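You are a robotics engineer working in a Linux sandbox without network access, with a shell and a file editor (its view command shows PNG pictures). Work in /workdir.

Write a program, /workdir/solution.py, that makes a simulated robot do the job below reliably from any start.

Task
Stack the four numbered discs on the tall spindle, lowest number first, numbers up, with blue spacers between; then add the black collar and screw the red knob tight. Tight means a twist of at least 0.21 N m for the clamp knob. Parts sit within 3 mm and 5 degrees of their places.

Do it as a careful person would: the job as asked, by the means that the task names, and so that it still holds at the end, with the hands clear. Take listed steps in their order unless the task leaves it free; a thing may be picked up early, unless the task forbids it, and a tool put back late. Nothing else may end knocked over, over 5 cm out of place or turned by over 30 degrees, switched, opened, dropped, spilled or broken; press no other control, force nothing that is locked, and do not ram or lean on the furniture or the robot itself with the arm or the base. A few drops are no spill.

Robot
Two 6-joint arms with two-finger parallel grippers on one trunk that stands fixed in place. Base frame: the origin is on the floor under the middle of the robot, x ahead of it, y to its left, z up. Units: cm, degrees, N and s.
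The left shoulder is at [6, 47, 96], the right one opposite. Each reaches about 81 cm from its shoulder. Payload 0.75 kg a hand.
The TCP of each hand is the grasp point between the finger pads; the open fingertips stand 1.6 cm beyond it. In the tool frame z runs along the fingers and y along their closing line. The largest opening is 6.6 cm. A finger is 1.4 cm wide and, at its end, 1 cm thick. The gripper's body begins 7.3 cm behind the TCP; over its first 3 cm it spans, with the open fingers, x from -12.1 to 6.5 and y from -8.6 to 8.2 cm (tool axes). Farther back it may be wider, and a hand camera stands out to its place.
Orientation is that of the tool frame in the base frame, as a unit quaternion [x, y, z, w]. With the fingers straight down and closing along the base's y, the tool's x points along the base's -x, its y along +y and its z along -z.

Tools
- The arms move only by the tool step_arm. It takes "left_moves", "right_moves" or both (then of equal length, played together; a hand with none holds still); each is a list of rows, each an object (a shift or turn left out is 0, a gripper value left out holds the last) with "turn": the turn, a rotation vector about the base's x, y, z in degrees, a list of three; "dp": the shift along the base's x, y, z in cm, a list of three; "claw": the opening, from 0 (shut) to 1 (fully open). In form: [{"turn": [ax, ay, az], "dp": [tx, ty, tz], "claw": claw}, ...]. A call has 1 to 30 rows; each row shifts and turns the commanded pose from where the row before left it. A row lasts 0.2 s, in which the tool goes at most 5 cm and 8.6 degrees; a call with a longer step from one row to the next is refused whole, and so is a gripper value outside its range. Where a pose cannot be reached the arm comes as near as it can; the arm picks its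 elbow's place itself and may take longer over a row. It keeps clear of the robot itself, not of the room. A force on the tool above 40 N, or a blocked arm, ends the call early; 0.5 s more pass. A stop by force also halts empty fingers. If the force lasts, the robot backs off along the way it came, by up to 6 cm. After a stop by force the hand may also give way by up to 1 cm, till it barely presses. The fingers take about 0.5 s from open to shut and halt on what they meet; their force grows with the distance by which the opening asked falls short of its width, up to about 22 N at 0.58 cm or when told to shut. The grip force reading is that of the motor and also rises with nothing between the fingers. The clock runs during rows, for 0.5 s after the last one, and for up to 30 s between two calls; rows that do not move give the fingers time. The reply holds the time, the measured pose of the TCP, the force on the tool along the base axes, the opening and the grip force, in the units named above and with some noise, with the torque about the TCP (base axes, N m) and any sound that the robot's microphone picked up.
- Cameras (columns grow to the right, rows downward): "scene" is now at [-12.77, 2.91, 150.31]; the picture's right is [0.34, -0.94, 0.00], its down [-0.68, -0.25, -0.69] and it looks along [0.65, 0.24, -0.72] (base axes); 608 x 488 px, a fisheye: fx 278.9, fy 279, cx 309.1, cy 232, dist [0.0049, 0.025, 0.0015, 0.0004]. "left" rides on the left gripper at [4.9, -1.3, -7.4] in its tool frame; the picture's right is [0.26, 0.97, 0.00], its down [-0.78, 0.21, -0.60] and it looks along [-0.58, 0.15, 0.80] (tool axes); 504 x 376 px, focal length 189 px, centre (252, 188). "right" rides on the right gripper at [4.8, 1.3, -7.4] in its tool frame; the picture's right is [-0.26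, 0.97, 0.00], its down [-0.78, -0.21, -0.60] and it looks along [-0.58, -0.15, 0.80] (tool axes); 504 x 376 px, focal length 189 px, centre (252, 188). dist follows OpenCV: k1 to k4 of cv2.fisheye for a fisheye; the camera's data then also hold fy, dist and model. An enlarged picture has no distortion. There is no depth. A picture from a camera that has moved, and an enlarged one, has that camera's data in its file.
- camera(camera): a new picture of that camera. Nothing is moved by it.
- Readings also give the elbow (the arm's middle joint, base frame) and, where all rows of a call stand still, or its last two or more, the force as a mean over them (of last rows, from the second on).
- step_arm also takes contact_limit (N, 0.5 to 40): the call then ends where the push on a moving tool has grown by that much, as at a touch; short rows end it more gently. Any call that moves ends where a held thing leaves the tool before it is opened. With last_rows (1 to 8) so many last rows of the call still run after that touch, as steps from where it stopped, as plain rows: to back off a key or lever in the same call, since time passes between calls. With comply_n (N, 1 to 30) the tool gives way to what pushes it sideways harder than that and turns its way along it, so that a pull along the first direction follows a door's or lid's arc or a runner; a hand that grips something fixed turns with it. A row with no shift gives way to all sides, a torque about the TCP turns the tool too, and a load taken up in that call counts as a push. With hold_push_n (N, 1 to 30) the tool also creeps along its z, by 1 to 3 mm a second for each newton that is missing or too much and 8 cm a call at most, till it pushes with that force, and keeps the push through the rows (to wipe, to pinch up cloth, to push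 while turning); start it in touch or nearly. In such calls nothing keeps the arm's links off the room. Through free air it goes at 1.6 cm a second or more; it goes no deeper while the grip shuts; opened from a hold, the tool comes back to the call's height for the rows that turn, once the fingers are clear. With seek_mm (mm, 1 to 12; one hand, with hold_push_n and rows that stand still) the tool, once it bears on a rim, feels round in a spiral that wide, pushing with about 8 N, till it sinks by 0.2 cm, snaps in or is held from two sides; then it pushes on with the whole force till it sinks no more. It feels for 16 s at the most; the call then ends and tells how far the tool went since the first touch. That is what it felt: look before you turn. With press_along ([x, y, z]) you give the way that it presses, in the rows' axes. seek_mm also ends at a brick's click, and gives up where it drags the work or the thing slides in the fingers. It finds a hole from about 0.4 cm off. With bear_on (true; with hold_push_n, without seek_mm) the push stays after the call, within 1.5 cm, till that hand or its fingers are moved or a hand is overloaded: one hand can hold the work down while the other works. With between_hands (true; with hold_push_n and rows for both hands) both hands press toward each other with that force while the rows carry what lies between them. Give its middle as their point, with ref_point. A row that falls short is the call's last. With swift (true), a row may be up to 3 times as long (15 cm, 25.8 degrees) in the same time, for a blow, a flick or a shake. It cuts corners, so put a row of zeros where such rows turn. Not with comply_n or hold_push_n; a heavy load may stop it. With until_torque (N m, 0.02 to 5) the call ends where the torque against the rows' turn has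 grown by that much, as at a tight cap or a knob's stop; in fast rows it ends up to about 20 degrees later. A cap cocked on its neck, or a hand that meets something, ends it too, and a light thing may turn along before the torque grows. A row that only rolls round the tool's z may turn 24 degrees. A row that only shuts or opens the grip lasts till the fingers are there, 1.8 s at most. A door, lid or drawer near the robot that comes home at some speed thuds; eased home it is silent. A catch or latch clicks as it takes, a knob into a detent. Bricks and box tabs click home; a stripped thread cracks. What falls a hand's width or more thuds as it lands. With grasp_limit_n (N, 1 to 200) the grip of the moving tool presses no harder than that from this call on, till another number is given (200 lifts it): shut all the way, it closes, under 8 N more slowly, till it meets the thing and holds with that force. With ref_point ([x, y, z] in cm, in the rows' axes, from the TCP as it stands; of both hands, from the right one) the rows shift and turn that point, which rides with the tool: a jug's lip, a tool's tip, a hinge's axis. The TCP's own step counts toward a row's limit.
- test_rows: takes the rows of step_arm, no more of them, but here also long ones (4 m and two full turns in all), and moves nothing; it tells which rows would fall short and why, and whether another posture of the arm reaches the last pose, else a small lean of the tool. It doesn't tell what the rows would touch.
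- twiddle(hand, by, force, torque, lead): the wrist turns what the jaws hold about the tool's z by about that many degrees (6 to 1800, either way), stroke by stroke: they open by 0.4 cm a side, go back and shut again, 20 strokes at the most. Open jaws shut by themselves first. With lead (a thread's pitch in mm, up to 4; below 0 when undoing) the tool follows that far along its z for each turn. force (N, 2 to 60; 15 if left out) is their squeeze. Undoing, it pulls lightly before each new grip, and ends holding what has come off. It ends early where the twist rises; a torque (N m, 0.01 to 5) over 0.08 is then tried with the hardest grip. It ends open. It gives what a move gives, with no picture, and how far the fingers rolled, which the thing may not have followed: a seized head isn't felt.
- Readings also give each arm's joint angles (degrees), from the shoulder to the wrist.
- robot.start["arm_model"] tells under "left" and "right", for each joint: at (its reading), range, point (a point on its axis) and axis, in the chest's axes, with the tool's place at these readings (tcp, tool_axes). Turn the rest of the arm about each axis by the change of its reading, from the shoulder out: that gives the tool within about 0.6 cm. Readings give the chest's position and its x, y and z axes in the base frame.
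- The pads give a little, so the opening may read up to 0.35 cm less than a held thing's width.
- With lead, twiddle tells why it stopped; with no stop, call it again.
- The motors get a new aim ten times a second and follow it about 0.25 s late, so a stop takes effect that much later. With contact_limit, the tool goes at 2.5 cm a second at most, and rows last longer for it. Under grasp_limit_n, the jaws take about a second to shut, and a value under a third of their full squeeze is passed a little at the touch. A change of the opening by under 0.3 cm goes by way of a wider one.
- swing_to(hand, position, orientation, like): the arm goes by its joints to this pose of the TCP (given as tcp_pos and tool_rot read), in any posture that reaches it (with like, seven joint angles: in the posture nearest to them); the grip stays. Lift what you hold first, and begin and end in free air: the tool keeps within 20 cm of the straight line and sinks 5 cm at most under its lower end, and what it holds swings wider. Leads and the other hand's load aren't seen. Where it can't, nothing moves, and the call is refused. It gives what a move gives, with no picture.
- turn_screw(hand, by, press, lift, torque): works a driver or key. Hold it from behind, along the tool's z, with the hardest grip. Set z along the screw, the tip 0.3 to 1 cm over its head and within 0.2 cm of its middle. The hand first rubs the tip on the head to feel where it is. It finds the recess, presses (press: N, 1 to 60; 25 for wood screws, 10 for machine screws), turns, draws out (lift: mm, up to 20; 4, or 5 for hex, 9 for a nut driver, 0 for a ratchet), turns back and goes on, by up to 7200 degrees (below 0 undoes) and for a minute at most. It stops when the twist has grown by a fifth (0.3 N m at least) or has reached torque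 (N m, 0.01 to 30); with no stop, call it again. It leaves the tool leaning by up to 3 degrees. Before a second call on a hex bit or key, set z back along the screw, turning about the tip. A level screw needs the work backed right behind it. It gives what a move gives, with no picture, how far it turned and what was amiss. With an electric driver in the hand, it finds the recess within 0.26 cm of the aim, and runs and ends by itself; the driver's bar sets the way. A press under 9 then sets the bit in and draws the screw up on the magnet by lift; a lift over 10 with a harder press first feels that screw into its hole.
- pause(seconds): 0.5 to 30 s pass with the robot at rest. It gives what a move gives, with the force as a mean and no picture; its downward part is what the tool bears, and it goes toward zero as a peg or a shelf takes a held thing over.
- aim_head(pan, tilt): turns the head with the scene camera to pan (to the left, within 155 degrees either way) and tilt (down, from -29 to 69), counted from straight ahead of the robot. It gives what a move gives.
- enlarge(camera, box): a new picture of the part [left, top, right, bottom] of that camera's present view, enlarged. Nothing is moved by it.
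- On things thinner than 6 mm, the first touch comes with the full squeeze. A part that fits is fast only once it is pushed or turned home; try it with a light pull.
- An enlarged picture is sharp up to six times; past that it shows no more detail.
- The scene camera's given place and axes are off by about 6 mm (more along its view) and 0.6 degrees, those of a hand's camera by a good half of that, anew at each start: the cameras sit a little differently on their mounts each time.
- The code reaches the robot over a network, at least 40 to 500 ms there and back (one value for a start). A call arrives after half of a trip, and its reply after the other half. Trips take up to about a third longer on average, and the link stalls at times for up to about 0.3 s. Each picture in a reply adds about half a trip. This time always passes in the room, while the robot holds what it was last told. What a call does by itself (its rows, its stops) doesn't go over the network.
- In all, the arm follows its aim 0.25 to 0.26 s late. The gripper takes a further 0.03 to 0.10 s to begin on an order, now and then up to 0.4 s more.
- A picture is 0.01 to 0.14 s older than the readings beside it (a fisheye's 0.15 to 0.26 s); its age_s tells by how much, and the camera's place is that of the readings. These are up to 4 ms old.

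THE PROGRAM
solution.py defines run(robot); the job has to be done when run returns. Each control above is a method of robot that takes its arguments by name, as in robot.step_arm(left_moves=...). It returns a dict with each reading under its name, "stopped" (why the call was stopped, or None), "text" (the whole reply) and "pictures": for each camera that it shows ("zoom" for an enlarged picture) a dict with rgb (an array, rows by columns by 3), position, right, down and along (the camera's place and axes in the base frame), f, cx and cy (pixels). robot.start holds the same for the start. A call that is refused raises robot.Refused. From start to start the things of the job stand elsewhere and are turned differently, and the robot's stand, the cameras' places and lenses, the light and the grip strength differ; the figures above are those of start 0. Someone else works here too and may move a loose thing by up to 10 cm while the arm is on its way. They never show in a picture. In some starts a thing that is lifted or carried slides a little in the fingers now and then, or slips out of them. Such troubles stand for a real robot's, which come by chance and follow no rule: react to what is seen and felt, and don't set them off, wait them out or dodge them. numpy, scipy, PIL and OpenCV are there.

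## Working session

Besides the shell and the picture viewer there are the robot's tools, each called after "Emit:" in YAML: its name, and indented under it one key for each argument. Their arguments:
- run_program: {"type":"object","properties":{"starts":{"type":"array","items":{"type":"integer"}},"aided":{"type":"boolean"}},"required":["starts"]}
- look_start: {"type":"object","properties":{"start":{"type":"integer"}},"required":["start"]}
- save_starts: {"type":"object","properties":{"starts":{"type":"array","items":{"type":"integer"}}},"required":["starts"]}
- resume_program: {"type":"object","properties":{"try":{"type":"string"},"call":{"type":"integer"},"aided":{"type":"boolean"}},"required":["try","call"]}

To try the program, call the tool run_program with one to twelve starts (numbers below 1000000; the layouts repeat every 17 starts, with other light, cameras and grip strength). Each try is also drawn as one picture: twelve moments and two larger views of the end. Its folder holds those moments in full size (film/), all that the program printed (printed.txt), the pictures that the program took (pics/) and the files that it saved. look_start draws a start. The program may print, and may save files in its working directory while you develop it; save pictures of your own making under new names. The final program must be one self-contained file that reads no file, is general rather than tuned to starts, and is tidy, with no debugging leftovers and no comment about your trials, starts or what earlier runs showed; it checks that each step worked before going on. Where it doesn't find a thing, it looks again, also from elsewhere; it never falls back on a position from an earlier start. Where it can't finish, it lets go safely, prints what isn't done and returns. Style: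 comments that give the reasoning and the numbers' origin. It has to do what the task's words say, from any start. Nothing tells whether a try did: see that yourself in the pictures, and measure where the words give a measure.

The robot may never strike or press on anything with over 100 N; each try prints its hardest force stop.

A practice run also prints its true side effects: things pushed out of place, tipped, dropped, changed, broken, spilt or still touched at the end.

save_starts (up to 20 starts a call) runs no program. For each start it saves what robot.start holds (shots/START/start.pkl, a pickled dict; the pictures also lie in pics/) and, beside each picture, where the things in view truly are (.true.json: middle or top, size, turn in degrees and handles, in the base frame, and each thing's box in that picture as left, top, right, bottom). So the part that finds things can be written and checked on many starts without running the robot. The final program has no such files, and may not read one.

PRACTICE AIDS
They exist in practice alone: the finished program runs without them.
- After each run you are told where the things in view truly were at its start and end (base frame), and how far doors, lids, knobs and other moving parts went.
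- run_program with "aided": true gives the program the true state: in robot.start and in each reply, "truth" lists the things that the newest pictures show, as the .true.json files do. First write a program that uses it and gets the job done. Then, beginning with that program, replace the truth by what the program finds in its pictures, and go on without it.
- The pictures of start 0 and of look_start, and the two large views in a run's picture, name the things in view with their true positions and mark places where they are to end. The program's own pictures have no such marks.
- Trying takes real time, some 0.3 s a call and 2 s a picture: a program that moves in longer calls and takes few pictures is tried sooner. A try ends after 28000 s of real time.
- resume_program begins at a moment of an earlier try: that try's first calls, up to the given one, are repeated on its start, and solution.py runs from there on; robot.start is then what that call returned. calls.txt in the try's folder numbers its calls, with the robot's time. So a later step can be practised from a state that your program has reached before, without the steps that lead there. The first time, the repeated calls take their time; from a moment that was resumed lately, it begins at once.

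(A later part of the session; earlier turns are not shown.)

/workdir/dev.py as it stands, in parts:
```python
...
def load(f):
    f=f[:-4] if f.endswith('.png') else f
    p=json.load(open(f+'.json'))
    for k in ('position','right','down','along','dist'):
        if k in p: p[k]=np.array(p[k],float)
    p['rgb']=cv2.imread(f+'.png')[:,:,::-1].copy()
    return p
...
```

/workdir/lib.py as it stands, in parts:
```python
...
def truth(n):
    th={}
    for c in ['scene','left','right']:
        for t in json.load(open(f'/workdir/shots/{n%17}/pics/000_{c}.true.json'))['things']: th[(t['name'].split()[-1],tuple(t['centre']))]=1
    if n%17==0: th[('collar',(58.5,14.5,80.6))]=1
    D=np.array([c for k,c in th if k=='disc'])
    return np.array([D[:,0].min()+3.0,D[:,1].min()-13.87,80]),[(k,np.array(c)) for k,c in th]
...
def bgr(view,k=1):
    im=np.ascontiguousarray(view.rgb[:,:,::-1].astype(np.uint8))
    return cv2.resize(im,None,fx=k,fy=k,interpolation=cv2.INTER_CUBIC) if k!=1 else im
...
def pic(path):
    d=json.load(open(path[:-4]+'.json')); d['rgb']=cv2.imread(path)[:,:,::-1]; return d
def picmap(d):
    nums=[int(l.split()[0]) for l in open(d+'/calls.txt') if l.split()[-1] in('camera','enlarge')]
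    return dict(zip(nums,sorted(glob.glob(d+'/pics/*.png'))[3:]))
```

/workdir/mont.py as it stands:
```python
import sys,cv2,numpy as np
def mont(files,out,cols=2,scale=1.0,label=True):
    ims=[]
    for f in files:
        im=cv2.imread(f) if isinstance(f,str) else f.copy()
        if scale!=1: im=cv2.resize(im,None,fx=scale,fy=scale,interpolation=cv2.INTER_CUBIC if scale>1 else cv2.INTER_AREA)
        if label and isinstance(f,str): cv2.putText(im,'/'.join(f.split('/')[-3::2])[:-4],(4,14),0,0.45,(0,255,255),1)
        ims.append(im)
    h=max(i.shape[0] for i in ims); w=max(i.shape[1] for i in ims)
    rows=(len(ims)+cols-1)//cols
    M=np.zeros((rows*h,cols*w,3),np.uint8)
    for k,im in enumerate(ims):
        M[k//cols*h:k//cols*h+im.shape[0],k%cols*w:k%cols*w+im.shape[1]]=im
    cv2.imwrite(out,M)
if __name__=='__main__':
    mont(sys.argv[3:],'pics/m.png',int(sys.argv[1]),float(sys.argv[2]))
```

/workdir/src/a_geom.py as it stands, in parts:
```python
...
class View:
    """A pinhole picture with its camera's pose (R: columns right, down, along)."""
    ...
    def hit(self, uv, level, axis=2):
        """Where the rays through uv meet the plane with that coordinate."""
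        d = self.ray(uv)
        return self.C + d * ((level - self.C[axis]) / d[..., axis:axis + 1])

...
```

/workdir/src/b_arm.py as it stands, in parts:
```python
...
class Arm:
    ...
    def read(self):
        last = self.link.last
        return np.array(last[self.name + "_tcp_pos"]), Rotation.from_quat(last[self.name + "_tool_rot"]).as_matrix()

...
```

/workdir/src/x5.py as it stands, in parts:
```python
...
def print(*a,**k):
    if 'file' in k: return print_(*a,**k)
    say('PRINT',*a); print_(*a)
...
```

View /workdir/pics/m.png

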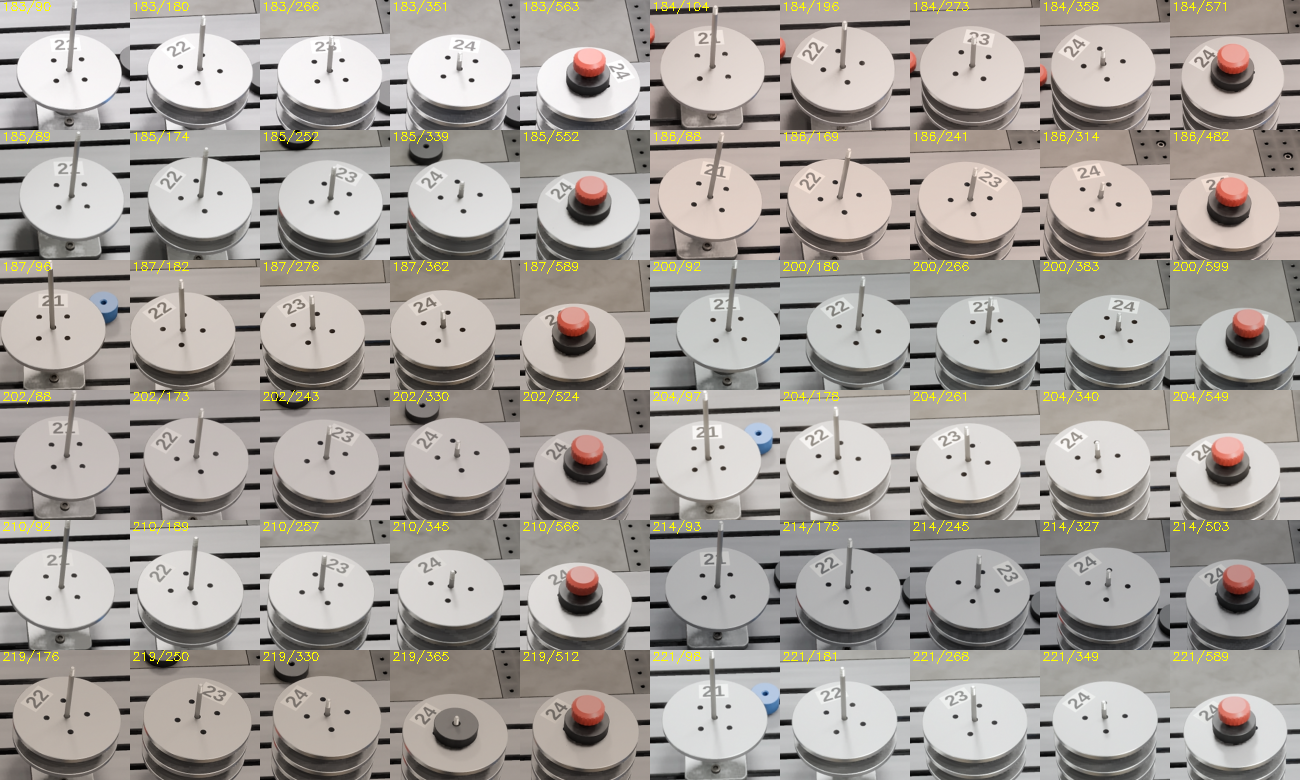

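```bash
cd /workdir && cat v8.py && grep -n -i -E "truth|open\(|pickle|imwrite|\.save\(|trial|start [0-9]|earlier run|debug|TODO" solution.py; sed -n 1,60p solution.py
```

```text
# v8.py RUN: each disc on the stack, and the end
exec(open('lib.py').read())
ims=[]
for d in sorted(glob.glob(f'runs/{sys.argv[1]}_*')):
    n=int(d.split('start')[1]); S=truth(n)[0]; pm=picmap(d); calls={int(l.split()[0]):l.split()[-1] for l in open(d+'/calls.txt')}; got={}
    for c,f in pm.items():
        j=json.load(open(f[:-4]+'.json'))
        if 'zoom' not in f or j['position'][2]<140 or j['f']<1000 or calls[c-1]=='step_arm': continue
        v=View(pic(f)); p=v.hit(np.array(v.tone.shape[::-1])/2,S[0],0)
        if abs(p[1]-S[1])<2.5: got[c]=(v,p[2])
    C=sorted(got); pairs=[c for c in C if c+1 in got and calls[c-1]=='swing_to']
    sel=[c+1 for c in pairs][:8]
    seen=[]
    for z in (87,89.4,91.8,93.9):
        cand=[c for c in sel if abs(got[c][1]-z)<1.3 and c not in seen]
        seen+=cand[:1]
    for c in seen+[C[-1]]:
        v=got[c][0]; m=np.r_[S[:2],got[c][1]-1]; h=int(v.scale(m)*6.5)
        im=cv2.resize(cv2.getRectSubPix(bgr(v),(2*h,2*h),tuple(v.project(m))),(130,130),interpolation=cv2.INTER_AREA)
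        ims.append(cv2.putText(im,f'{n}/{c}',(2,10),0,.4,(0,255,255)))
    ims+=[0*im]*(4-len(seen))
mont(ims,'pics/m.png',10)
"""Stack the numbered discs, with spacers between, on the spindle; add the collar and screw the knob tight.

The bores are only 0.3 mm wider than the rod, while cameras and arms are some degrees off what they read. So the
fixture is found first, and all three cameras and both arms are calibrated against it. Every part is then picked by
sight, measured again in the fingers, felt onto the rod and checked on the stack before the next one is fetched.

Units are cm and degrees, in the robot's base frame unless it says otherwise.
"""
import collections
import contextlib
import copy
import functools
import itertools

import cv2
import numpy as np
from scipy.linalg import block_diag
from scipy.optimize import least_squares
from scipy.spatial.distance import cdist
from scipy.spatial.transform import Rotation

X, Y, Z = np.eye(3)
RANDOM = np.random.default_rng(0)


class Trouble(Exception):
    """A step did not work; the text says which."""


class Resisted(Trouble):
    """A turn was ended by the torque that it was told to stop at."""


def unit(v):
    v = np.asarray(v, float)
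    return v / np.linalg.norm(v, axis=-1, keepdims=True)


def rot(degrees):
    """Matrix (or matrices) of a rotation vector."""
    return Rotation.from_rotvec(degrees, degrees=True).as_matrix()


def rotvec(R):
    return Rotation.from_matrix(R).as_rotvec(degrees=True)


def heading(degrees):
    return np.array([np.cos(np.radians(degrees)), np.sin(np.radians(degrees)), 0.0])


def frame(z, y):
    """Tool axes from the fingers' direction and the closing line."""
    z = unit(z)
    x = unit(np.cross(y, z))
    return np.column_stack([x, np.cross(z, x), z])


def segment(a, b, n):
    """Points and tangents of a straight edge."""
```

```bash
cd /workdir && d=$(ls -d runs/040_*219) && echo $d && ls $d && cat $d/printed.txt | head -40 && cat > v9.py <<'E'
exec(open('lib.py').read())
d=glob.glob('runs/040_*219')[0]; S=truth(219)[0]; pm=picmap(d); ims=[]
for c,f in sorted(pm.items()):
    j=json.load(open(f[:-4]+'.json'))
    if c>180 or 'zoom' not in f or j['position'][2]<140 or j['f']<1000: continue
    v=View(pic(f)); p=v.hit(np.array(v.tone.shape[::-1])/2,S[0],0)
    if abs(p[1]-S[1])<3.5:
        im=cv2.resize(bgr(v),(240,240),interpolation=cv2.INTER_AREA)
        ims.append(cv2.putText(im,f'219/{c}',(2,14),0,.5,(0,255,255)))
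print(len(ims)); mont(ims[:20],'pics/m219.png',5)
E
python3 v9.py
```

```text
runs/040_start219
calls.txt
film
film.png
pics
printed.txt
solution.py
The discs are stacked and the knob is tight.
7
```

View /workdir/pics/m219.png

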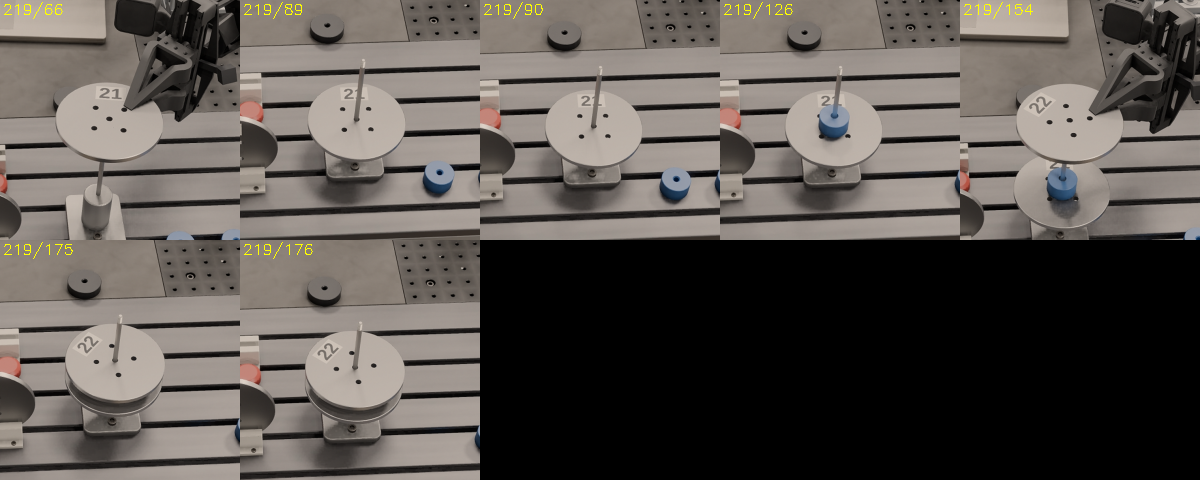

